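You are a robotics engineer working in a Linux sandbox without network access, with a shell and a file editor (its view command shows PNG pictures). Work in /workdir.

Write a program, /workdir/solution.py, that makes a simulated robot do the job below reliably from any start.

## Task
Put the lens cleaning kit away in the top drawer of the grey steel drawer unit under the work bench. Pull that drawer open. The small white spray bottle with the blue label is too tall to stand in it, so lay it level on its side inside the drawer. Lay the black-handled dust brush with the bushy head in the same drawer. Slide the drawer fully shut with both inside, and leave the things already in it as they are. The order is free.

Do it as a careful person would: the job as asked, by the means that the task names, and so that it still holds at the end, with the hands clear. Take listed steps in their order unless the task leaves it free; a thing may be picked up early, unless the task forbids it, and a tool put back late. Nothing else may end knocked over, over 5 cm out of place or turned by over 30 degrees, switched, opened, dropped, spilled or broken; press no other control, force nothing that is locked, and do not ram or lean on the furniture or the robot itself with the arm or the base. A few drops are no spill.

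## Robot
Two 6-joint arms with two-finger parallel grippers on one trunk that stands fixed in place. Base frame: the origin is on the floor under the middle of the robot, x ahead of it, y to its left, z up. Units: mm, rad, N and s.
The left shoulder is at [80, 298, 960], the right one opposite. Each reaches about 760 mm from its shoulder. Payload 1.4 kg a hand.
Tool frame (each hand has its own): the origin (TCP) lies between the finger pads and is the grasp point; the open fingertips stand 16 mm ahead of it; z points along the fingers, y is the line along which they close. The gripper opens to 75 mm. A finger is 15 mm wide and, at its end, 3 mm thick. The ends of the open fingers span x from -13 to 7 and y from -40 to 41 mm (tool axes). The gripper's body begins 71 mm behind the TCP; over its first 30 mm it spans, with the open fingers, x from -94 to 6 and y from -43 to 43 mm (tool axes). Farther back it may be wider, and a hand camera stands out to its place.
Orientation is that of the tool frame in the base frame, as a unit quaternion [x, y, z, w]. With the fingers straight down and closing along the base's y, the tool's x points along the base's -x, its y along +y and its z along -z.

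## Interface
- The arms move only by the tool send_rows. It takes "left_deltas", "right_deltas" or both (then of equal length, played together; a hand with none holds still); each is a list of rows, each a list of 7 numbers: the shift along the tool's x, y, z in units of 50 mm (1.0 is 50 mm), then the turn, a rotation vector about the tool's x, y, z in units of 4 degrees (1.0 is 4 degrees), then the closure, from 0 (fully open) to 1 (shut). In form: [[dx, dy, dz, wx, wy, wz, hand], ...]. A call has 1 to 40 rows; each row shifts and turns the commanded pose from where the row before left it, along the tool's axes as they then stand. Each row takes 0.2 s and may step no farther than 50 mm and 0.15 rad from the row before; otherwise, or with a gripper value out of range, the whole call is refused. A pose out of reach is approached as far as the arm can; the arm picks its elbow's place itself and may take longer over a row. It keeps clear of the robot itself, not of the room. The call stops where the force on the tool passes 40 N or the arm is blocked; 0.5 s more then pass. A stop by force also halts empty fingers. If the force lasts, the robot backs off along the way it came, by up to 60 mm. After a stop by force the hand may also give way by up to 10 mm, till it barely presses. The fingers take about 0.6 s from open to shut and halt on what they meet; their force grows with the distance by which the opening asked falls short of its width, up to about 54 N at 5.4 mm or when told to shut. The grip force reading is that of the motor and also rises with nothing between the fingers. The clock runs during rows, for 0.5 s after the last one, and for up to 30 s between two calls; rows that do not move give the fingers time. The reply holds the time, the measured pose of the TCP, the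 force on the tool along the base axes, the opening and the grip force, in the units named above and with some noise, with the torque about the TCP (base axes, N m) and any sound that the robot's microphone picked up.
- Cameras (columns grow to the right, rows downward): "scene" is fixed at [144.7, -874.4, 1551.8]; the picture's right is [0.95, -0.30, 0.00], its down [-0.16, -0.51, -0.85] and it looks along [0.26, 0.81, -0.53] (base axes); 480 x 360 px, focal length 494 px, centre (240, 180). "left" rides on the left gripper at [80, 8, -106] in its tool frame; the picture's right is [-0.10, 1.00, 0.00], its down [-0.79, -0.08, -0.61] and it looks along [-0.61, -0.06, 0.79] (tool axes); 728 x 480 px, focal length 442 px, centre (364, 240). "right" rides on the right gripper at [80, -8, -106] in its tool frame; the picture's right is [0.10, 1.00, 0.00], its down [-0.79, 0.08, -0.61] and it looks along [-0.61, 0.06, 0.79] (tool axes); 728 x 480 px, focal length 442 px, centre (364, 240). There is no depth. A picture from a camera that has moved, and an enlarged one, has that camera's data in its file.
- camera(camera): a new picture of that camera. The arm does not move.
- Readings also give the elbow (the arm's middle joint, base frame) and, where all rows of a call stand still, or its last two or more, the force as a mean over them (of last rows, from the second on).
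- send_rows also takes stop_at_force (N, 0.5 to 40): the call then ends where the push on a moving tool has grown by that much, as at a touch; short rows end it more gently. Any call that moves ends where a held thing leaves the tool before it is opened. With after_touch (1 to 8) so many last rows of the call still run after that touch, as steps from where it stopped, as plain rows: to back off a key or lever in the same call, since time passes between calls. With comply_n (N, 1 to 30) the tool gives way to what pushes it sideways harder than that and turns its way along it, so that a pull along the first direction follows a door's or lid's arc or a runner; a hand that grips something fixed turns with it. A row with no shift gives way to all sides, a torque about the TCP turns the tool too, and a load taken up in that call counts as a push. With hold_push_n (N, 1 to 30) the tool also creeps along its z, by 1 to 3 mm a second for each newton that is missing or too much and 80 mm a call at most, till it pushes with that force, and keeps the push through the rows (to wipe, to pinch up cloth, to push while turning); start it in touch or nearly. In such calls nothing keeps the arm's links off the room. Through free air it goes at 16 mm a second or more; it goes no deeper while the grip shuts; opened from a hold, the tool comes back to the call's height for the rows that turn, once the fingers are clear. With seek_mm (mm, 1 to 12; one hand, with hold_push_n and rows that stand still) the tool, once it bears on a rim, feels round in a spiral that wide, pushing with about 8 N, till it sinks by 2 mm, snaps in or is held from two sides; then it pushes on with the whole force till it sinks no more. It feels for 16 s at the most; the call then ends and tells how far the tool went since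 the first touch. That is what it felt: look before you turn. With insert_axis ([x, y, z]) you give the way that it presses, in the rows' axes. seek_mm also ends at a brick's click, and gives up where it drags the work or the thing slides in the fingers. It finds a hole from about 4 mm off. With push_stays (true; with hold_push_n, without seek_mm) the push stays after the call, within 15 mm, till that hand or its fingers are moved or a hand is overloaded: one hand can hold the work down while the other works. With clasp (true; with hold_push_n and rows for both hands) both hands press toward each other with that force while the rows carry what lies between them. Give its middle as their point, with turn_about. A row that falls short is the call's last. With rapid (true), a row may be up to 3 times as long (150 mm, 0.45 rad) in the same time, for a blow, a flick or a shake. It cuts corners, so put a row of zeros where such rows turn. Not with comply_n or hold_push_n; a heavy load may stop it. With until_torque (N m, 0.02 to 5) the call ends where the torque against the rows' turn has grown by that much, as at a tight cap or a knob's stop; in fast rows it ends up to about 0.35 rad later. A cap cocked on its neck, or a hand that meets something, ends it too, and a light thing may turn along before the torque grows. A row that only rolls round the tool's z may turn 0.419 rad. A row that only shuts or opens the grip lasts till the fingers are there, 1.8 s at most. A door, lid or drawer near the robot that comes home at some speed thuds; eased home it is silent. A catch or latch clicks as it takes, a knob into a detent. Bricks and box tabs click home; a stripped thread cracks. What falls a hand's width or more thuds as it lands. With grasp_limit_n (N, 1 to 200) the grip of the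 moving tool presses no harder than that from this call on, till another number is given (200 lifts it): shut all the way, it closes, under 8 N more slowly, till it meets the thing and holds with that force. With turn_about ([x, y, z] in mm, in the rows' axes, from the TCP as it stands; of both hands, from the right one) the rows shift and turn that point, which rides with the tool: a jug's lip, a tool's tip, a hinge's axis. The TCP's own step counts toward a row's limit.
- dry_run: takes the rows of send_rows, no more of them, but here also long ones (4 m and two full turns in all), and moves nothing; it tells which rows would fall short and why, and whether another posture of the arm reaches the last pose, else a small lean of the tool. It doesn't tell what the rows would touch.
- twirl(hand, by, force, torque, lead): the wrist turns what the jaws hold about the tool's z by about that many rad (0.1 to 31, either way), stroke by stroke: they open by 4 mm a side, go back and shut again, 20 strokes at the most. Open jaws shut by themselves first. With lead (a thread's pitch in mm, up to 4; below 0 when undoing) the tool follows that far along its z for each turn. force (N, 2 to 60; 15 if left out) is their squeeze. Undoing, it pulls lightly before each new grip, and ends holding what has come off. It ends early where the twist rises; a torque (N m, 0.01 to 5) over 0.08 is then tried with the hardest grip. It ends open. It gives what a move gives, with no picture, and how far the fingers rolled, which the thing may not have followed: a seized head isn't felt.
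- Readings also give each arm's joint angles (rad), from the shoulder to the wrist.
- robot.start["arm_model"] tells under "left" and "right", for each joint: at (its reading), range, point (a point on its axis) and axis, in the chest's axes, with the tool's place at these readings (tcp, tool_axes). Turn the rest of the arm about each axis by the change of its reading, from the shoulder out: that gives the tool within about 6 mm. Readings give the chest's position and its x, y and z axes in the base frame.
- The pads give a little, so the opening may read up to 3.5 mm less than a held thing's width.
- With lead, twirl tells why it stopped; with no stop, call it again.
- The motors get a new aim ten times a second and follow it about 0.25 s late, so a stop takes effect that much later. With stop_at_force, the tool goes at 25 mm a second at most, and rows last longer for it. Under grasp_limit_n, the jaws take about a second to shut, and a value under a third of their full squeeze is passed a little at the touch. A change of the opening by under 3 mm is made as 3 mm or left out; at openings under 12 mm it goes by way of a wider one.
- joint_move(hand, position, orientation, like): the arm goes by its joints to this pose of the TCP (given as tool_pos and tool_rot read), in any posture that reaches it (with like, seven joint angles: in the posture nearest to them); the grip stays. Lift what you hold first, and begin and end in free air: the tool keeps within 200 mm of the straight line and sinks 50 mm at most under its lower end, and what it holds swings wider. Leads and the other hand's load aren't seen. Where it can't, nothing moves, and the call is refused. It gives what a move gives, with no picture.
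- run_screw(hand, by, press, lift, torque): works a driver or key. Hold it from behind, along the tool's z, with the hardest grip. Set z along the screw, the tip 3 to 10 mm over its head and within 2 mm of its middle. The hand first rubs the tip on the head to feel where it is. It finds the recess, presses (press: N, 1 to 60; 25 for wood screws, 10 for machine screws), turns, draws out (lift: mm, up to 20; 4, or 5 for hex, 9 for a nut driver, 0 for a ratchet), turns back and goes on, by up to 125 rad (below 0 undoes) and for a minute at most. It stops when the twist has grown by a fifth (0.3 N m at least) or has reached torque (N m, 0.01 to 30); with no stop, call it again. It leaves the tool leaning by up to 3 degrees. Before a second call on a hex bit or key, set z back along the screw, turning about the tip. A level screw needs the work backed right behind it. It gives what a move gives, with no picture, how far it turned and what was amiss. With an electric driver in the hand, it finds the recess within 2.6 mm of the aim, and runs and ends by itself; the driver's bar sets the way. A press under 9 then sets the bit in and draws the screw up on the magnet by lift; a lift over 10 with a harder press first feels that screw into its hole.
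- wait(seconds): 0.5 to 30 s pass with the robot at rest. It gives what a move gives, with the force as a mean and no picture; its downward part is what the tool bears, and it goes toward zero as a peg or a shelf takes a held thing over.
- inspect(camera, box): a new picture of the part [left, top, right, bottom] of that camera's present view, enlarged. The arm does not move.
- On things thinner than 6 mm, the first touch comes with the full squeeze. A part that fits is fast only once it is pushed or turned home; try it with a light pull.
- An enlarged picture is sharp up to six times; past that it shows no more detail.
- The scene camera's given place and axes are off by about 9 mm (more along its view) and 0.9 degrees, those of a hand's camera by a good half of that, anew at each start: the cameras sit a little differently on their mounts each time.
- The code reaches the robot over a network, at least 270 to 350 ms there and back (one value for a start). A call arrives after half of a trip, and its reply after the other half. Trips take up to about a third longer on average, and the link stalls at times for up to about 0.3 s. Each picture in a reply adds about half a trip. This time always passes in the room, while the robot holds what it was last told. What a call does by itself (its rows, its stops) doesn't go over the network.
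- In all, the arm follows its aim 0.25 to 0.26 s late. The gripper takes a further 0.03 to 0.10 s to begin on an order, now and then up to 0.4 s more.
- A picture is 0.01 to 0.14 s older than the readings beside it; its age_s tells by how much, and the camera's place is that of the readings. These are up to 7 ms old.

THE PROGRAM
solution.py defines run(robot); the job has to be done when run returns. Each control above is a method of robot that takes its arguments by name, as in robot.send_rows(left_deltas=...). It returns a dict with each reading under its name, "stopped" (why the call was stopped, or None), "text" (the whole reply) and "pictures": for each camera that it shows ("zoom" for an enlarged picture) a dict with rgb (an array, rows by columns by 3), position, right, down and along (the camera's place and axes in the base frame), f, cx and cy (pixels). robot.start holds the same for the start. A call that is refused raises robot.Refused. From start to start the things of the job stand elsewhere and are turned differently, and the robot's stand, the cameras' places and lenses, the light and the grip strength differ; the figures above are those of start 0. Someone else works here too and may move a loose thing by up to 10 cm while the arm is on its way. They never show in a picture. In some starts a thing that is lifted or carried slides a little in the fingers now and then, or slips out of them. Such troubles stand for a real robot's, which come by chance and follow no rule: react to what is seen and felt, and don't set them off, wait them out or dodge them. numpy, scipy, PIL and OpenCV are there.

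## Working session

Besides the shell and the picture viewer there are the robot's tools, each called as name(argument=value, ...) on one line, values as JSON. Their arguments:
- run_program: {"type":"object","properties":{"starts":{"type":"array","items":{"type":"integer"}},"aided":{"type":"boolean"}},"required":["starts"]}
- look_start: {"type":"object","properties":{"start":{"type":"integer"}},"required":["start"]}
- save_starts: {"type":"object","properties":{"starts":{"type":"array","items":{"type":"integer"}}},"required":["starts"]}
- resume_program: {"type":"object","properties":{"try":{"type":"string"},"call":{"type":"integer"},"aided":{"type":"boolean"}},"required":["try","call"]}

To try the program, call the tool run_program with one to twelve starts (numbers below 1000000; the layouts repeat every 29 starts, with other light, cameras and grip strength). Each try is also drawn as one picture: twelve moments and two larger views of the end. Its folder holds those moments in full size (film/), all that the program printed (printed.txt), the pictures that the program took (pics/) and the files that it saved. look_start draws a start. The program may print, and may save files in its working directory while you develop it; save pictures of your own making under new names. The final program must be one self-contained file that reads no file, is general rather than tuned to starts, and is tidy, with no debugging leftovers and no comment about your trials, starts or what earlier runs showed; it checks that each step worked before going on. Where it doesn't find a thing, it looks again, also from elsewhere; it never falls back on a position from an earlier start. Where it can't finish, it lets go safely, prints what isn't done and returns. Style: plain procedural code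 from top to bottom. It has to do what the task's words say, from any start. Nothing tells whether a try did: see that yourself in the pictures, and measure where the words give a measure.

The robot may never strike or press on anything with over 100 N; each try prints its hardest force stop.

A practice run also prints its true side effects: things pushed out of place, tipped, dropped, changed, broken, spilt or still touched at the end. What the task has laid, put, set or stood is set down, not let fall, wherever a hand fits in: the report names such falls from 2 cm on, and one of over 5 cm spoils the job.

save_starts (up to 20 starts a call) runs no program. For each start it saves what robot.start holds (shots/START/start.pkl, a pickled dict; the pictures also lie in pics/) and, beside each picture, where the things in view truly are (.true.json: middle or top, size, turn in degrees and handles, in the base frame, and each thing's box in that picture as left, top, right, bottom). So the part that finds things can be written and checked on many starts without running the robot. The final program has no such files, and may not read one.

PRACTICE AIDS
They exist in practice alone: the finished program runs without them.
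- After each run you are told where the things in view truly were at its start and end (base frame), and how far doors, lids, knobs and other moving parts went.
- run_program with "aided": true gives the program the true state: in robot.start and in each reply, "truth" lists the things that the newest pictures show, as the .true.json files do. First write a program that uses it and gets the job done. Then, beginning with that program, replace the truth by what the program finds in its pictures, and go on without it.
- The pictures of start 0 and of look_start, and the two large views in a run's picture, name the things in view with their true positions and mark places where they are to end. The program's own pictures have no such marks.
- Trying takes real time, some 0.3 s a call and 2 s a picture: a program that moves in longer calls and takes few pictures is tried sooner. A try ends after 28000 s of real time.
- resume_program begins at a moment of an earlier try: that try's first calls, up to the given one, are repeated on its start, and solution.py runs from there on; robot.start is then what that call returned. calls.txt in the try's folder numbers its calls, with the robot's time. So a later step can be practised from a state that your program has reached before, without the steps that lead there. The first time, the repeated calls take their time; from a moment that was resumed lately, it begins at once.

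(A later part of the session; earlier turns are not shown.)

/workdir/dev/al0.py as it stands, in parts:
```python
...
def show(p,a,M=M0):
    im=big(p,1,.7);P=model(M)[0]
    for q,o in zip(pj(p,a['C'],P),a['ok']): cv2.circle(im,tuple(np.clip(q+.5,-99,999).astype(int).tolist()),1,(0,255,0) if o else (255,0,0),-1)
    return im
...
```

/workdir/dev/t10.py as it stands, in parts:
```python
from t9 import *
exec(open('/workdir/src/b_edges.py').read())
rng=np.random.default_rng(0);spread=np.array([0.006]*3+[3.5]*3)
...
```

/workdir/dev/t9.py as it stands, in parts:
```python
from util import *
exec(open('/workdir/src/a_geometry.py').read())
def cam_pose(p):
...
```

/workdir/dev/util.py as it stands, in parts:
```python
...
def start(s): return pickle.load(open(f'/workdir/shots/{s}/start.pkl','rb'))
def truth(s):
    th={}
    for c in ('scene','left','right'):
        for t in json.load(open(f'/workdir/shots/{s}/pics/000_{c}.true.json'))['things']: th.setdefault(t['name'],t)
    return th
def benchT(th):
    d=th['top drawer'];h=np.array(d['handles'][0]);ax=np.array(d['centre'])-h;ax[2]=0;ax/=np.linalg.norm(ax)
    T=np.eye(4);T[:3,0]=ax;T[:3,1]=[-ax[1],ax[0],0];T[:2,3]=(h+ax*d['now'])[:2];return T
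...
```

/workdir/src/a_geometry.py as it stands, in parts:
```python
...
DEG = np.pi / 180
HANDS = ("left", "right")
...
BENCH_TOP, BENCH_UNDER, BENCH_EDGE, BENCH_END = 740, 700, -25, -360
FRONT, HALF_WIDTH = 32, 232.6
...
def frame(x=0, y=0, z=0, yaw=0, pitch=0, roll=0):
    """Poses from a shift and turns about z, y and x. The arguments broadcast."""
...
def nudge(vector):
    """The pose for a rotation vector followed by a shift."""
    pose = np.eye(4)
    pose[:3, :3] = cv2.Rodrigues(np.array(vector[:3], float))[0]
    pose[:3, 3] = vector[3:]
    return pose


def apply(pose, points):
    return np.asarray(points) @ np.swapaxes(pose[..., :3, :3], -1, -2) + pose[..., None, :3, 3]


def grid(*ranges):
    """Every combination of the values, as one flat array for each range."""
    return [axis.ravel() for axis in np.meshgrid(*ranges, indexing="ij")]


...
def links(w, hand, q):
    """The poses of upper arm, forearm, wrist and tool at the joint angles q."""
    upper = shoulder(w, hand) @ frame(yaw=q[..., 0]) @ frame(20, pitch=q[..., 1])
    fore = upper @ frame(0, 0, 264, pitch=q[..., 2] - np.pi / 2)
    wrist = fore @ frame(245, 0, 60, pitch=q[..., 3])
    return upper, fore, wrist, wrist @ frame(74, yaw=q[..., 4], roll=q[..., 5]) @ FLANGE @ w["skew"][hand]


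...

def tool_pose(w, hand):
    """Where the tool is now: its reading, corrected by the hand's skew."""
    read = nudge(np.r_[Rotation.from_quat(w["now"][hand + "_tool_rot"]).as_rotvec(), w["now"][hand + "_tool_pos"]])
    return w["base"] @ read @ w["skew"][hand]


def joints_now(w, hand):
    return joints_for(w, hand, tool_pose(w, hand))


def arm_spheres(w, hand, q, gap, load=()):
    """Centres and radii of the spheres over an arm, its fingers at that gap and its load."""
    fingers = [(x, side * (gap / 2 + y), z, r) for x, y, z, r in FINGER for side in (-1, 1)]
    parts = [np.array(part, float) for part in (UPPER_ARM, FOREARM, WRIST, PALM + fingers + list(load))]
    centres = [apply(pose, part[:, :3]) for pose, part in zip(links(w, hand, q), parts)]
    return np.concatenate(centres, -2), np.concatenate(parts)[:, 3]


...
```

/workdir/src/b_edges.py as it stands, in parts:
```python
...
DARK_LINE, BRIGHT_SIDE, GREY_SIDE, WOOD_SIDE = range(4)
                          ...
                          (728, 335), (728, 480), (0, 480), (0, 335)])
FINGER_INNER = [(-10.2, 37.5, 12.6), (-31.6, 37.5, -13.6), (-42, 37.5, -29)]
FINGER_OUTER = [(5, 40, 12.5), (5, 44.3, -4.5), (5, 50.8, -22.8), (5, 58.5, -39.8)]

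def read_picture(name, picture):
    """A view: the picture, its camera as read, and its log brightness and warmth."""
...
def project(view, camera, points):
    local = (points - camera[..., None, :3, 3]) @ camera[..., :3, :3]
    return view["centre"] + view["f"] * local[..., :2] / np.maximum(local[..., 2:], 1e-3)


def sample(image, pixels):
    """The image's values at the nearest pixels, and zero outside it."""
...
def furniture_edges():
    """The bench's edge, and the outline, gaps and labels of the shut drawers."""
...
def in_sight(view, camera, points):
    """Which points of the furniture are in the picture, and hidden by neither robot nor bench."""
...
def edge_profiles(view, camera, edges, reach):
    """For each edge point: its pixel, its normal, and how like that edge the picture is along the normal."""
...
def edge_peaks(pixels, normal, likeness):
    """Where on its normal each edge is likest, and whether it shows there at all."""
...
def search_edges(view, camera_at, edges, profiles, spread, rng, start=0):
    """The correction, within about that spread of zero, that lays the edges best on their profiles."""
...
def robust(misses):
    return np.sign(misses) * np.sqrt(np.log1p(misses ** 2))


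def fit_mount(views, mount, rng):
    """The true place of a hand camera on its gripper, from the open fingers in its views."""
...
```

View /workdir/dev/a.png

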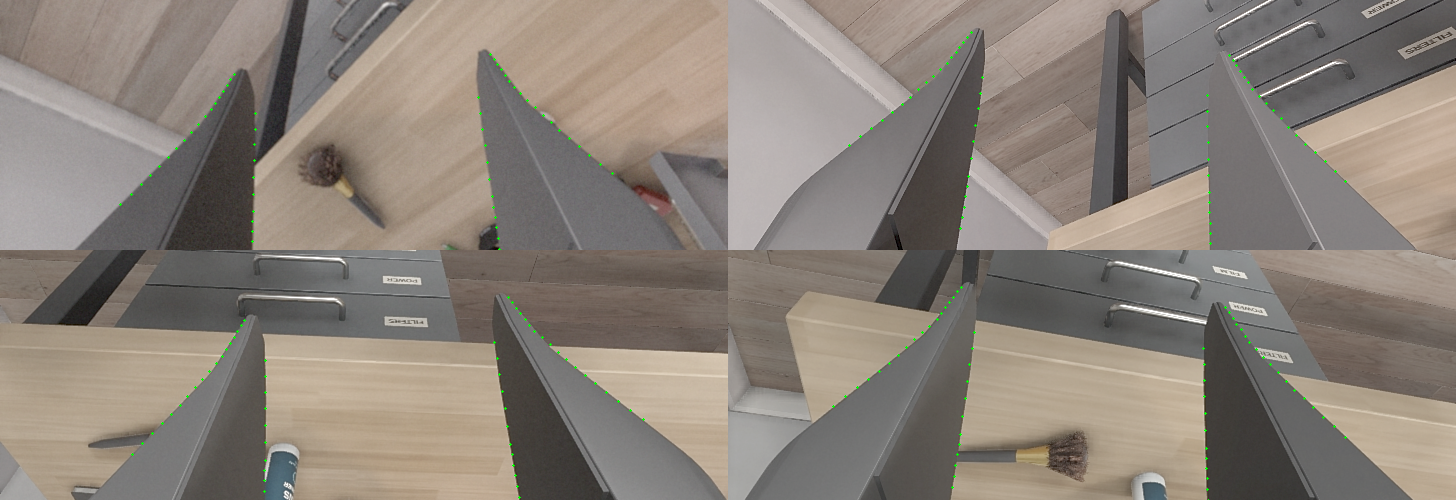

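```bash
cd /workdir/src; python3 - <<'E'
s=open('b_edges.py').read()
s=s.replace("[(-10.2, 37.5, 12.6), (-31.6, 37.5, -13.6), (-42, 37.5, -29)]","[(-9.5, 37.5, 10.1), (-27.8, 37.5, -16.1), (-37.5, 37.5, -31.5)]")
s=s.replace("[(5, 40, 12.5), (5, 44.3, -4.5), (5, 50.8, -22.8), (5, 58.5, -39.8)]","[(7.4, 40.1, 10), (7.4, 42.7, -7), (7.4, 48.7, -25.3), (7.4, 56.2, -42.3)]")
open('b_edges.py','w').write(s)
s=open('a_geometry.py').read()
s=s.replace('''def tool_pose(w, hand):
    """Where the tool is now: its reading, corrected by the hand's skew."""
    read = nudge(np.r_[Rotation.from_quat(w["now"][hand + "_tool_rot"]).as_rotvec(), w["now"][hand + "_tool_pos"]])
    return w["base"] @ read @ w["skew"][hand]
''','''def tool_as_read(w, hand):
    return nudge(np.r_[Rotation.from_quat(w["now"][hand + "_tool_rot"]).as_rotvec(), w["now"][hand + "_tool_pos"]])


def tool_pose(w, hand):
    """Where the tool is now: its reading, corrected by the hand's skew."""
    return w["base"] @ tool_as_read(w, hand) @ nudge(w["skew"][hand])
''').replace('FLANGE @ w["skew"][hand]','FLANGE @ nudge(w["skew"][hand])')
open('a_geometry.py','w').write(s)
E
cat > c_bench.py <<'E'


# ---------------------------------------------------------------- finding the furniture

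HAND_SPREAD = np.array([2.5 * DEG] * 3 + [3.5] * 3)
POSTURE_SPREAD = np.array([0.6 * DEG] * 3 + [2.5] * 3)
SCENE_SPREAD = np.array([0.6 * DEG] * 3 + [5, 5, 9])


def camera_of(w, view, more=0):
    """The true pose of a view's camera, as far as it is known."""
    name = view["name"]
    error = nudge(w["skew"][name] + view["slack"] + more)
    return w["base"] @ view["read"] @ inv(w["drawn_mount"][name]) @ error @ w["mount"][name]


def make_view(w, name, picture):
    """A view of the picture, in which the robot's own parts are masked."""
    view = read_picture(name, picture)
    camera = camera_of(w, view)
    for hand in set(HANDS) - {name}:
        for centre, radius in zip(*arm_spheres(w, hand, joints_now(w, hand), 75)):
            depth = (centre - camera[:3, 3]) @ camera[:3, 2]
            if depth > 60:
                pixel = project(view, camera, centre[None])[0]
                cv2.circle(view["free"], pixel.astype(int).tolist(), int(view["f"] * (radius + 14) / depth), 0, -1)
    for spans in (((-100, 165), (-435, 435), (790, 885)), ((-80, 80), (-80, 80), (0, 800))):
        points = apply(w["base"], np.stack(grid(*(np.linspace(*span, 9) for span in spans)), 1))
        points = points[(points - camera[:3, 3]) @ camera[:3, 2] > 60]
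        if len(points) > 2:
            cv2.fillConvexPoly(view["free"], cv2.convexHull(project(view, camera, points).astype(np.int32)), 0)
    return view


def bench_edge_guesses(w, views):
    """Headings and distances of the likeliest lines with bench wood behind them and none before."""
    headings, distances = np.arange(0, 360, 2) * DEG, np.arange(0, 800, 10)
    heading, away = grid(headings, distances)
    lines = w["base"] @ frame(yaw=heading) @ frame(away)
    y, offset = grid(np.arange(-900, 901, 60), (15, 40, 90))
    score = np.zeros(len(lines))
    for view in views:
        camera, rgb = camera_of(w, view), np.exp(cv2.GaussianBlur(view["colour"], (0, 0), 2))
        yellow = (rgb[..., 0] + rgb[..., 1]) / 2 - rgb[..., 2]
        low, high = np.percentile(yellow, (10, 92))
        wood = np.clip((yellow - low) / (high - low), 0.3, 1) * view["free"]
        on, off = (sample(wood, project(view, camera, apply(lines, np.c_[sign * offset, y, 0 * y + z])))
                   for sign, z in ((1, BENCH_TOP), (-1, BENCH_TOP - 20)))
        score += ((on - off) * (on * off > 0)).sum(1) * (1 if view["name"] == "scene" else 0.6)
    guesses = []
    for _ in range(3):
        best = score.argmax()
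        guesses.append(lines[best])
        score[(np.cos(heading - heading[best]) > np.cos(25 * DEG)) & (abs(away - away[best]) < 150)] = -np.inf
    return guesses


def unit_guesses(w, views, edge_line):
    """The likeliest places along that line for the unit's grey front, as poses of the bench frame."""
    along = np.arange(-1000, 1001, 20)
    places = edge_line @ frame(-BENCH_EDGE, along)
    y, z = grid(np.r_[-200:201:50, 270, 310, 350, -380], np.arange(150, 601, 50))
    points, sign = np.c_[0 * y + FRONT, y, z], np.where(abs(y) < HALF_WIDTH, 1, -1)
    score = np.zeros(len(places))
    for view in views:
        cameras = inv(places) @ camera_of(w, view)
        warmth = cv2.GaussianBlur(view["warmth"], (0, 0), 3)
        grey = np.clip((np.percentile(warmth, 12) + 0.13 - warmth) / 0.08, -1, 1) * (view["free"] > 0)
        score += (sample(grey, project(view, cameras, points)) * sign * in_sight(view, cameras, points)).sum(1)
    guesses = []
    for _ in range(3):
        best = score.argmax()
        guesses.append(places[best])
        score[abs(along - along[best]) < 130] = -np.inf
    return guesses


def lock_on(w, view, edges, spread, rng):
    """Find the edges in a view whose camera may be off by that spread. Tells how many show."""
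    change = np.zeros(6)
    for reach in (90, 30, 9, 3) if spread[0] > DEG else (30, 9, 3):
        camera = camera_of(w, view, change)
        visible = edges[in_sight(view, camera, edges[:, :3])]
        if len(visible) < 12:
            return 0
        profiles = edge_profiles(view, camera, visible, reach)
        if reach > 3:
            change = search_edges(view, lambda c: camera_of(w, view, c), visible, profiles, spread, rng, change)
    seen, shows = edge_peaks(*profiles)
    shows &= norm(seen - profiles[0], axis=1) < 1.8
    view["matches"] = visible[shows, :3], seen[shows], profiles[1][shows]
    drawers = visible[:, 9] != WOOD_SIDE
    return int((shows & drawers).sum()) if shows[drawers].sum() > 0.5 * drawers.sum() else 0


def adjust(w):
    """Fit the robot's stand and the cameras' errors to the edges matched in all kept views."""
    names, views, base = ("scene",) + HANDS, w["views"], w["base"]
    spreads = np.array([SCENE_SPREAD, HAND_SPREAD, HAND_SPREAD]
                       + [POSTURE_SPREAD * (1 if view["name"] in HANDS else 0.01) for view in views])

    def misses(values, soft):
        w["base"] = frame(values[0] * 10, values[1] * 10, yaw=values[2] * DEG) @ base
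        errors = values[3:].reshape(-1, 6) * spreads
        w["skew"] = dict(zip(names, errors))
        parts = [values[:3] / 10, values[3:]]
        for view, slack in zip(views, errors[3:]):
            view["slack"] = slack
            points, seen, normal = view["matches"]
            miss = ((project(view, camera_of(w, view), points) - seen) * normal).sum(1)
            parts.append(robust(miss) if soft else miss)
        return np.concatenate(parts)

    values = np.r_[0, 0, 0, (np.array([w["skew"][n] for n in names] + [v["slack"] for v in views]) / spreads).ravel()]
    for soft in (False, True):
        values = least_squares(misses, values, args=(soft,), max_nfev=12).x
    misses(values, True)


def find_furniture(w, views):
    """Set the bench frame from these views. Tells whether the drawer unit was seen for certain."""
    edges, found = furniture_edges(), []
    for edge_line in bench_edge_guesses(w, views):
        for place in unit_guesses(w, views, edge_line):
            trial = dict(w, base=inv(place) @ w["base"], views=[dict(view) for view in views])
            counts = [lock_on(trial, view, edges, np.array([2.5 * DEG] * 3 + [35] * 3), w["rng"]) for view in trial["views"]]
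            trial["views"] = [view for view, count in zip(trial["views"], counts) if count >= 28]
            if trial["views"]:
                adjust(trial)
                strain = sum(np.sum((trial["skew"][name] / (HAND_SPREAD if name in HANDS else SCENE_SPREAD)) ** 2)
                             + 0 for name in trial["skew"]) + sum(np.sum((v["slack"] / POSTURE_SPREAD) ** 2) for v in trial["views"])
                found.append((sum(count for count in counts if count >= 28) - strain, trial, counts, strain))
        if found and max(one[0] for one in found) > 70:
            break
    if not found:
        return False
    score, best, counts, strain = max(found, key=lambda one: one[0])
    w["dbg"] = [(round(f[0]), f[2]) for f in found]
    if score > 25:
        w.update(base=best["base"], skew=best["skew"], views=best["views"])
    return score > 25


def new_world(robot):
    w = {"robot": robot, "now": robot.start, "base": np.eye(4), "views": [], "rng": np.random.default_rng(0),
         "skew": {name: np.zeros(6) for name in ("scene",) + HANDS}, "gap": {hand: 75 for hand in HANDS},
         "drawn_mount": {"scene": np.eye(4)}, "mount": {"scene": np.eye(4)}, "opening": 0, "things": {}}
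    for hand in HANDS:
        view = read_picture(hand, robot.start["pictures"][hand])
        w["drawn_mount"][hand] = inv(tool_as_read(w, hand)) @ view["read"]
        w["mount"][hand] = fit_mount([view], w["drawn_mount"][hand], w["rng"])
    return w
E
cd ../dev; cat > t11.py <<'E'
import sys,time,types;from util import *
for f in('a_geometry','b_edges','c_bench'): exec(open(f'/workdir/src/{f}.py').read())
def one(s):
    t0=time.time();st=start(s);w=new_world(types.SimpleNamespace(start=st));vs=[make_view(w,n,p) for n,p in st['pictures'].items()]
    ok=find_furniture(w,vs);E=w['base']@benchT(truth(s))
    return f"{s} {ok} err {E[:2,3]} {np.degrees(np.arctan2(E[1,0],E[0,0])):.1f} {w.get('dbg')} {time.time()-t0:.1f}s"
if __name__=='__main__':
    from multiprocessing import Pool
    for x in Pool(2).map(one,eval(sys.argv[1])): print(x)
E
OMP_NUM_THREADS=1 python3 t11.py 'range(29)'
```

```text
0 True err [20.2 27.9] 0.3 [(171, [132, 68, 0]), (-42, [0, 57, 0])] 2.3s
1 True err [-2.8 -2.3] 0.3 [(263, [106, 50, 113]), (254, [102, 47, 112]), (154, [108, 49, 0])] 2.6s
2 True err [-3.1 -2.2] -0.4 [(223, [106, 119, 0]), (221, [105, 118, 14]), (64, [59, 0, 31])] 2.2s
3 True err [ 2.9 -3.8] 0.0 [(174, [65, 0, 112]), (60, [62, 0, 0])] 2.5s
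4 True err [-6.2 -4.9] -0.1 [(178, [71, 69, 99]), (165, [0, 69, 99])] 2.5s
5 True err [0.1 1.3] -0.0 [(257, [53, 120, 92]), (28, [30, 0, 0])] 2.4s
6 True err [ 0.8 -1.1] 1.0 [(221, [78, 71, 78]), (223, [85, 71, 78]), (90, [90, 0, 0])] 2.5s
7 True err [-2.6 -4.6] 0.2 [(158, [56, 105, 8]), (52, [54, 0, 0])] 1.9s
8 True err [-1.5  2.3] 0.5 [(180, [69, 117, 0]), (117, [0, 118, 9]), (41, [44, 0, 0])] 2.0s
9 True err [ 0.7 -2.3] 0.0 [(204, [96, 110, 0]), (207, [99, 111, 0])] 2.1s
10 True err [1.2 6.6] 0.8 [(217, [114, 111, 0]), (108, [114, 0, 0])] 2.5s
11 True err [ 0.2 -1.2] 0.3 [(149, [0, 67, 85]), (65, [21, 67, 0]), (85, [22, 0, 85])] 2.2s
12 True err [ 0.9 -0. ] -0.2 [(218, [102, 0, 123]), (167, [102, 0, 72])] 3.0s
13 True err [-1.  -5.1] -0.6 [(210, [99, 0, 115]), (208, [97, 0, 115]), (96, [100, 0, 0])] 3.0s
14 True err [ 4.  23.6] 3.2 [(111, [0, 113, 0]), (63, [64, 0, 0])] 2.9s
15 True err [ 1.2 -6.6] -0.9 [(238, [112, 0, 133]), (111, [116, 0, 0]), (106, [111, 0, 0])] 2.5s
16 True err [-5.4 -1.5] 0.6 [(121, [96, 34, 0]), (29, [0, 30, 0])] 2.2s
17 True err [-0.1 -6.5] -0.1 [(202, [0, 95, 116]), (84, [0, 0, 89])] 2.9s
18 True err [ 4.3 -1.6] 0.4 [(257, [139, 0, 123]), (205, [139, 0, 71]), (256, [139, 0, 122])] 2.4s
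19 True err [1.  2.3] 0.6 [(121, [67, 74, 0]), (194, [64, 134, 0])] 2.8s
20 True err [-1.8 -7.4] 0.1 [(208, [97, 119, 0]), (209, [98, 119, 0]), (84, [85, 0, 0])] 2.2s
21 True err [ 2.4 -1.7] 0.2 [(210, [109, 110, 0]), (155, [108, 65, 0]), (164, [64, 109, 0])] 2.3s
22 True err [ 3.  -2.7] 0.1 [(131, [105, 29, 0]), (103, [104, 0, 0]), (102, [103, 19, 0])] 2.2s
23 True err [-9.7  3.3] -0.1 [(186, [122, 0, 68]), (121, [122, 0, 0])] 2.1s
24 True err [-2.8 -0.8] 0.0 [(223, [112, 115, 0]), (102, [106, 0, 0]), (104, [108, 0, 0])] 2.6s
25 True err [-0.3  0.5] -0.2 [(215, [0, 117, 101]), (101, [0, 0, 102])] 2.6s
26 True err [-0.3 -1.4] 0.0 [(249, [88, 71, 98]), (71, [0, 71, 0]), (179, [85, 0, 99])] 3.1s
27 True err [ 5.6 -1.7] 0.0 [(144, [104, 67, 13]), (102, [103, 0, 0]), (126, [104, 64, 0])] 2.1s
28 True err [-4.7 14.8] 1.2 [(240, [88, 39, 125]), (169, [55, 0, 124])] 2.3s
```

save_starts(starts=[29,30,31,32,33,34,35,36,37,38,39,40,41,42,43,44,45,46,47,48])

```text
shots/29: start.pkl, pics/000_scene.true.json, pics/000_right.true.json, pics/000_left.true.json
shots/30: start.pkl, pics/000_scene.true.json, pics/000_right.true.json, pics/000_left.true.json
shots/31: start.pkl, pics/000_scene.true.json, pics/000_right.true.json, pics/000_left.true.json
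shots/32: start.pkl, pics/000_scene.true.json, pics/000_right.true.json, pics/000_left.true.json
shots/33: start.pkl, pics/000_scene.true.json, pics/000_right.true.json, pics/000_left.true.json
shots/34: start.pkl, pics/000_scene.true.json, pics/000_right.true.json, pics/000_left.true.json
shots/35: start.pkl, pics/000_scene.true.json, pics/000_right.true.json, pics/000_left.true.json
shots/36: start.pkl, pics/000_scene.true.json, pics/000_right.true.json, pics/000_left.true.json
shots/37: start.pkl, pics/000_scene.true.json, pics/000_right.true.json, pics/000_left.true.json
shots/38: start.pkl, pics/000_scene.true.json, pics/000_right.true.json, pics/000_left.true.json
shots/39: start.pkl, pics/000_scene.true.json, pics/000_right.true.json, pics/000_left.true.json
shots/40: start.pkl, pics/000_scene.true.json, pics/000_right.true.json, pics/000_left.true.json
shots/41: start.pkl, pics/000_scene.true.json, pics/000_right.true.json, pics/000_left.true.json
shots/42: start.pkl, pics/000_scene.true.json, pics/000_right.true.json, pics/000_left.true.json
shots/43: start.pkl, pics/000_scene.true.json, pics/000_right.true.json, pics/000_left.true.json
shots/44: start.pkl, pics/000_scene.true.json, pics/000_right.true.json, pics/000_left.true.json
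shots/45: start.pkl, pics/000_scene.true.json, pics/000_right.true.json, pics/000_left.true.json
shots/46: start.pkl, pics/000_scene.true.json, pics/000_right.true.json, pics/000_left.true.json
shots/47: start.pkl, pics/000_scene.true.json, pics/000_right.true.json, pics/000_left.true.json
shots/48: start.pkl, pics/000_scene.true.json, pics/000_right.true.json, pics/000_left.true.json
```

save_starts(starts=[49,50,51,52,53,54,55,56,57,58,59,60,61,62,63,64,65,66,67,68])

```text
shots/49: start.pkl, pics/000_scene.true.json, pics/000_right.true.json, pics/000_left.true.json
shots/50: start.pkl, pics/000_scene.true.json, pics/000_right.true.json, pics/000_left.true.json
shots/51: start.pkl, pics/000_scene.true.json, pics/000_right.true.json, pics/000_left.true.json
shots/52: start.pkl, pics/000_scene.true.json, pics/000_right.true.json, pics/000_left.true.json
shots/53: start.pkl, pics/000_scene.true.json, pics/000_right.true.json, pics/000_left.true.json
shots/54: start.pkl, pics/000_scene.true.json, pics/000_right.true.json, pics/000_left.true.json
shots/55: start.pkl, pics/000_scene.true.json, pics/000_right.true.json, pics/000_left.true.json
shots/56: start.pkl, pics/000_scene.true.json, pics/000_right.true.json, pics/000_left.true.json
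shots/57: start.pkl, pics/000_scene.true.json, pics/000_right.true.json, pics/000_left.true.json
shots/58: start.pkl, pics/000_scene.true.json, pics/000_right.true.json, pics/000_left.true.json
shots/59: start.pkl, pics/000_scene.true.json, pics/000_right.true.json, pics/000_left.true.json
shots/60: start.pkl, pics/000_scene.true.json, pics/000_right.true.json, pics/000_left.true.json
shots/61: start.pkl, pics/000_scene.true.json, pics/000_right.true.json, pics/000_left.true.json
shots/62: start.pkl, pics/000_scene.true.json, pics/000_right.true.json, pics/000_left.true.json
shots/63: start.pkl, pics/000_scene.true.json, pics/000_right.true.json, pics/000_left.true.json
shots/64: start.pkl, pics/000_scene.true.json, pics/000_right.true.json, pics/000_left.true.json
shots/65: start.pkl, pics/000_scene.true.json, pics/000_right.true.json, pics/000_left.true.json
shots/66: start.pkl, pics/000_scene.true.json, pics/000_right.true.json, pics/000_left.true.json
shots/67: start.pkl, pics/000_scene.true.json, pics/000_right.true.json, pics/000_left.true.json
shots/68: start.pkl, pics/000_scene.true.json, pics/000_right.true.json, pics/000_left.true.json
```

```bash
cd /workdir; ls; ls src dev; cat src/a_geometry.py
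```

```text
dev
pics
runs
shots
solution.py
src
start0
dev:
a.png
al0.py
armgeo.py
core0.py
e1.py
e2.py
e3.py
f1.py
hands.py
hands0.png
hands1.png
obs.pkl
scenes0.png
scenes1.png
scenes2.png
summ.py
summ2.py
t1.py
t10.py
t11.py
t2.py
t3.py
t4.py
t5.py
t6.py
t7.py
t8.py
t9.py
util.py

src:
a_geometry.py
b_edges.py
c_bench.py
"""Put the lens cleaning kit away in the top drawer of the unit under the bench.

Lengths are in mm, angles in rad, poses are 4 x 4 matrices. Everything is planned in the
bench frame: its origin is on the floor under the shut top drawer's handle, x points into
the bench, y to the left and z up. The dict `w` holds what is known of the world.
"""
import cv2
import numpy as np
from numpy.linalg import inv, norm
from scipy.ndimage import map_coordinates
from scipy.optimize import least_squares, minimize
from scipy.spatial.transform import Rotation

DEG = np.pi / 180
HANDS = ("left", "right")
OTHER = {"left": "right", "right": "left"}

# The furniture.
BENCH_TOP, BENCH_UNDER, BENCH_EDGE, BENCH_END = 740, 700, -25, -360
FRONT, HALF_WIDTH = 32, 232.6
GAP_HEIGHTS = (638.3, 531.5, 424.4, 290.4)
LABEL_HEIGHTS = (594.7, 487.2, 379.3, 244.8)
LABEL_SPAN = (129, 190.7)
HANDLE_HEIGHT = 595
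DRAWER_FLOOR, DRAWER_RIM, DRAWER_SIDE, DRAWER_INSIDE = 544, 637, 212, 50

# The robot: the joints' ranges, and spheres (x, y, z, radius) that cover its links.
JOINT_LOW = np.array([-2.58, -1.53, 0.55, -1.53, -1.53, -2.05])
JOINT_HIGH = np.array([2.58, 2.05, 3.0, 1.53, 1.53, 2.05])
FLANGE = np.array([[0, 0, 1, 166.3], [0, 1, 0, 0], [-1, 0, 0, -44], [0, 0, 0, 1]])
UPPER_ARM = [(0, 0, 132, 36), (0, 0, 198, 36), (0, 0, 264, 46)]
FOREARM = [(x, 0, 57, 44) for x in (60, 106, 152, 198, 245)]
WRIST = [(74, 0, 0, 33), (74, 0, 50, 36)]
PALM = ([(x, y, -82, 21) for x in (-14, -46, -78) for y in (-28, 28)]
        + [(-44, 0, -110, 32), (-44, 0, -138, 32), (-85, 0, -105, 16)]
        + [(15, 0, -122, 10), (52, 0, -122, 10), (92, 0, -122, 22)])
FINGER = [(5, 2, 15, -9), (-11, 2, 15, -9), (-2, 5, -12, 4), (-20, 5, -12, 4), (-4, 10, -34, 10),
          (-30, 9, -34, 9), (-8, 14, -58, 15), (-38, 14, -58, 15), (-64, 12, -60, 11), (-86, 10, -65, 10)]


class Trouble(Exception):
    """A step could not be done."""


# ---------------------------------------------------------------- geometry

def frame(x=0, y=0, z=0, yaw=0, pitch=0, roll=0):
    """Poses from a shift and turns about z, y and x. The arguments broadcast."""
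    x, y, z, yaw, pitch, roll = np.broadcast_arrays(x, y, z, yaw, pitch, roll)
    a, b, c, d, e, f = np.cos(yaw), np.sin(yaw), np.cos(pitch), np.sin(pitch), np.cos(roll), np.sin(roll)
    o = np.zeros(x.shape)
    cells = [a * c, a * d * f - b * e, a * d * e + b * f, x, b * c, b * d * f + a * e, b * d * e - a * f, y,
             -d, c * f, c * e, z, o, o, o, o + 1]
    return np.stack(cells, -1).reshape(x.shape + (4, 4))


def nudge(vector):
    """The pose for a rotation vector followed by a shift."""
    pose = np.eye(4)
    pose[:3, :3] = cv2.Rodrigues(np.array(vector[:3], float))[0]
    pose[:3, 3] = vector[3:]
    return pose


def apply(pose, points):
    return np.asarray(points) @ np.swapaxes(pose[..., :3, :3], -1, -2) + pose[..., None, :3, 3]


def grid(*ranges):
    """Every combination of the values, as one flat array for each range."""
    return [axis.ravel() for axis in np.meshgrid(*ranges, indexing="ij")]


def aimed(x, y, z, heading, tilt, roll=0):
    """Tool poses: at tilt 0 the fingers point down, at 90 degrees level along the heading."""
    return frame(x, y, z, heading, np.pi / 2 - tilt, roll) @ frame(pitch=np.pi / 2)


def line(start, end, step=25, turn=0.08):
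    """Poses on the straight way from start to end, without the start."""
    twist = Rotation.from_matrix(start[:3, :3].T @ end[:3, :3]).as_rotvec()
    shift = start[:3, :3].T @ (end[:3, 3] - start[:3, 3])
    count = int(max(norm(shift) / step, norm(twist) / turn)) + 1
    return np.array([start @ nudge(np.r_[twist, shift] * k / count) for k in range(1, count + 1)])


# ---------------------------------------------------------------- the arms

def shoulder(w, hand):
    return w["base"] @ frame(60, 300 if hand == "left" else -300, 960)


def links(w, hand, q):
    """The poses of upper arm, forearm, wrist and tool at the joint angles q."""
    upper = shoulder(w, hand) @ frame(yaw=q[..., 0]) @ frame(20, pitch=q[..., 1])
    fore = upper @ frame(0, 0, 264, pitch=q[..., 2] - np.pi / 2)
    wrist = fore @ frame(245, 0, 60, pitch=q[..., 3])
    return upper, fore, wrist, wrist @ frame(74, yaw=q[..., 4], roll=q[..., 5]) @ FLANGE @ nudge(w["skew"][hand])


def joints_for(w, hand, pose):
    """The elbow-up joint angles for tool poses. Out of reach, they leave the joints' range."""
    local = inv(shoulder(w, hand)) @ pose @ inv(FLANGE @ nudge(w["skew"][hand]))
    swing = np.arctan2(local[..., 1, 3], local[..., 0, 3])
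    local = frame(yaw=-swing) @ local
    yaw = np.arcsin(np.clip(local[..., 1, 0], -1, 1))
    pitch = np.arctan2(-local[..., 2, 0], local[..., 0, 0])
    roll = np.arctan2(-local[..., 1, 2], local[..., 1, 1])
    out = local[..., 0, 3] - 74 * np.cos(pitch) - 20
    up = local[..., 2, 3] + 74 * np.sin(pitch)
    upper, fore = 264, np.hypot(245, 60)
    bend = np.arccos(np.clip((out ** 2 + up ** 2 - upper ** 2 - fore ** 2) / (2 * upper * fore), -1, 1))
    lean = np.pi / 2 - np.arctan2(up, out) - np.arctan2(fore * np.sin(bend), upper + fore * np.cos(bend))
    elbow = bend + np.arctan2(60, 245)
    return np.stack([swing, lean, elbow, pitch - lean - elbow + np.pi / 2, yaw, roll], -1)


def tool_as_read(w, hand):
    return nudge(np.r_[Rotation.from_quat(w["now"][hand + "_tool_rot"]).as_rotvec(), w["now"][hand + "_tool_pos"]])


def tool_pose(w, hand):
    """Where the tool is now: its reading, corrected by the hand's skew."""
    return w["base"] @ tool_as_read(w, hand) @ nudge(w["skew"][hand])


def joints_now(w, hand):
    return joints_for(w, hand, tool_pose(w, hand))


def arm_spheres(w, hand, q, gap, load=()):
    """Centres and radii of the spheres over an arm, its fingers at that gap and its load."""
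    fingers = [(x, side * (gap / 2 + y), z, r) for x, y, z, r in FINGER for side in (-1, 1)]
    parts = [np.array(part, float) for part in (UPPER_ARM, FOREARM, WRIST, PALM + fingers + list(load))]
    centres = [apply(pose, part[:, :3]) for pose, part in zip(links(w, hand, q), parts)]
    return np.concatenate(centres, -2), np.concatenate(parts)[:, 3]


# ---------------------------------------------------------------- keeping clear

def block(x, y, z, pose=np.eye(4), radius=0):
    """An obstacle: a box given by three spans in an upright frame, grown by a radius."""
    spans = np.array([x, y, z], float)
    centre = apply(pose, spans.mean(1)[None])[0]
    return np.r_[centre, np.ptp(spans, axis=1) / 2, pose[0, 0], pose[1, 0], radius]


def furniture():
    """The bench and what stands on and under it. Its back part is kept out of."""
    return [block((BENCH_EDGE, 750), (BENCH_END, 1700), (BENCH_UNDER, BENCH_TOP)),
            block((12, 750), (-340, 1700), (650, BENCH_UNDER)),
            block((5, 60), (-340, -280), (0, BENCH_UNDER)),
            block((FRONT, 500), (-HALF_WIDTH, HALF_WIDTH), (0, 650)),
            block((-6, FRONT), (-76, 76), (235, 495)),
            block((250, 750), (BENCH_END, 140), (BENCH_TOP, 776)),
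            block((390, 750), (BENCH_END, 140), (BENCH_TOP, 815)),
            block((225, 420), (565, 800), (BENCH_TOP, 850)),
            block((480, 750), (BENCH_END, 1700), (BENCH_TOP, 1300)),
            block((0, 335), (-14, 14), (775, 1215), frame(563, 335, yaw=208 * DEG)),
            block((295, 325), (0, 48), (785, 900), frame(563, 335, yaw=208 * DEG)),
            block((-2000, 750), (-1200, -900), (0, 2000))]


def drawer_blocks(opening):
    """The walls and the floor of the drawer, as far as it stands out."""
    if opening < 20:
        return []
    length, height = (FRONT - opening, FRONT), (DRAWER_FLOOR - 12, DRAWER_RIM)
    return [block((FRONT - opening, DRAWER_INSIDE - opening), (-HALF_WIDTH, HALF_WIDTH), height),
            block(length, (DRAWER_SIDE, HALF_WIDTH), height),
            block(length, (-HALF_WIDTH, -DRAWER_SIDE), height),
            block(length, (-HALF_WIDTH, HALF_WIDTH), (DRAWER_FLOOR - 12, DRAWER_FLOOR))]


def handle_block(opening):
    return block((-6 - opening, FRONT - opening), (-76, 76), (HANDLE_HEIGHT - 6, HANDLE_HEIGHT + 6))


def trunk_blocks(w):
    return [block((-100, 158), (-428, 428), (796, 860), w["base"]),
            block((0, 0), (0, 0), (0, 760), w["base"], 85),
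            block((-120, -60), (-40, 40), (860, 1600), w["base"])]


def distance(points, blocks):
    """How far each point is from the nearest of the blocks; below zero inside one."""
    x, y, z = np.ascontiguousarray(np.moveaxis(points, -1, 0), np.float32)
    nearest = np.full(x.shape, 999, np.float32)
    for cx, cy, cz, hx, hy, hz, cos, sin, radius in np.array(blocks).tolist():
        dx, dy = x - cx, y - cy
        a, b, c = abs(dx * cos + dy * sin) - hx, abs(dy * cos - dx * sin) - hy, abs(z - cz) - hz
        outside = np.sqrt(np.maximum(a, 0) ** 2 + np.maximum(b, 0) ** 2 + np.maximum(c, 0) ** 2)
        np.minimum(nearest, outside + np.minimum(np.maximum(np.maximum(a, b), c), 0) - radius, out=nearest)
    return nearest


def leeway(w, hand, q, blocks, gap=75, load=()):
    """How much room, in mm, postures have to the blocks, the robot itself and the joints' ends."""
    room = 200 * np.minimum(q - JOINT_LOW, JOINT_HIGH - q).min(-1)
    usable = room > -40
    centres, radii = arm_spheres(w, hand, q[usable], gap, load)
    to_blocks = (distance(centres, blocks + trunk_blocks(w)) - radii).min(-1)
    first = len(UPPER_ARM + FOREARM)
    pivot, elbow = shoulder(w, hand)[:3, 3], centres[:, len(UPPER_ARM) - 1]
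    axis = (elbow - pivot)[:, None]
    offset = centres[:, first:] - pivot
    along = np.clip((offset * axis).sum(-1) / (axis * axis).sum(-1), -0.25, 1)
    to_itself = (norm(offset - along[..., None] * axis, axis=-1) - radii[first:] - 45).min(-1)
    ahead = offset[:, 0, :2] * (frame(yaw=q[usable][:, 0])[:, :2, 0] @ w["base"][:2, :2].T)
    room[usable] = np.min([room[usable], to_blocks, to_itself, ahead.sum(-1) - 80], 0)
    return room
```

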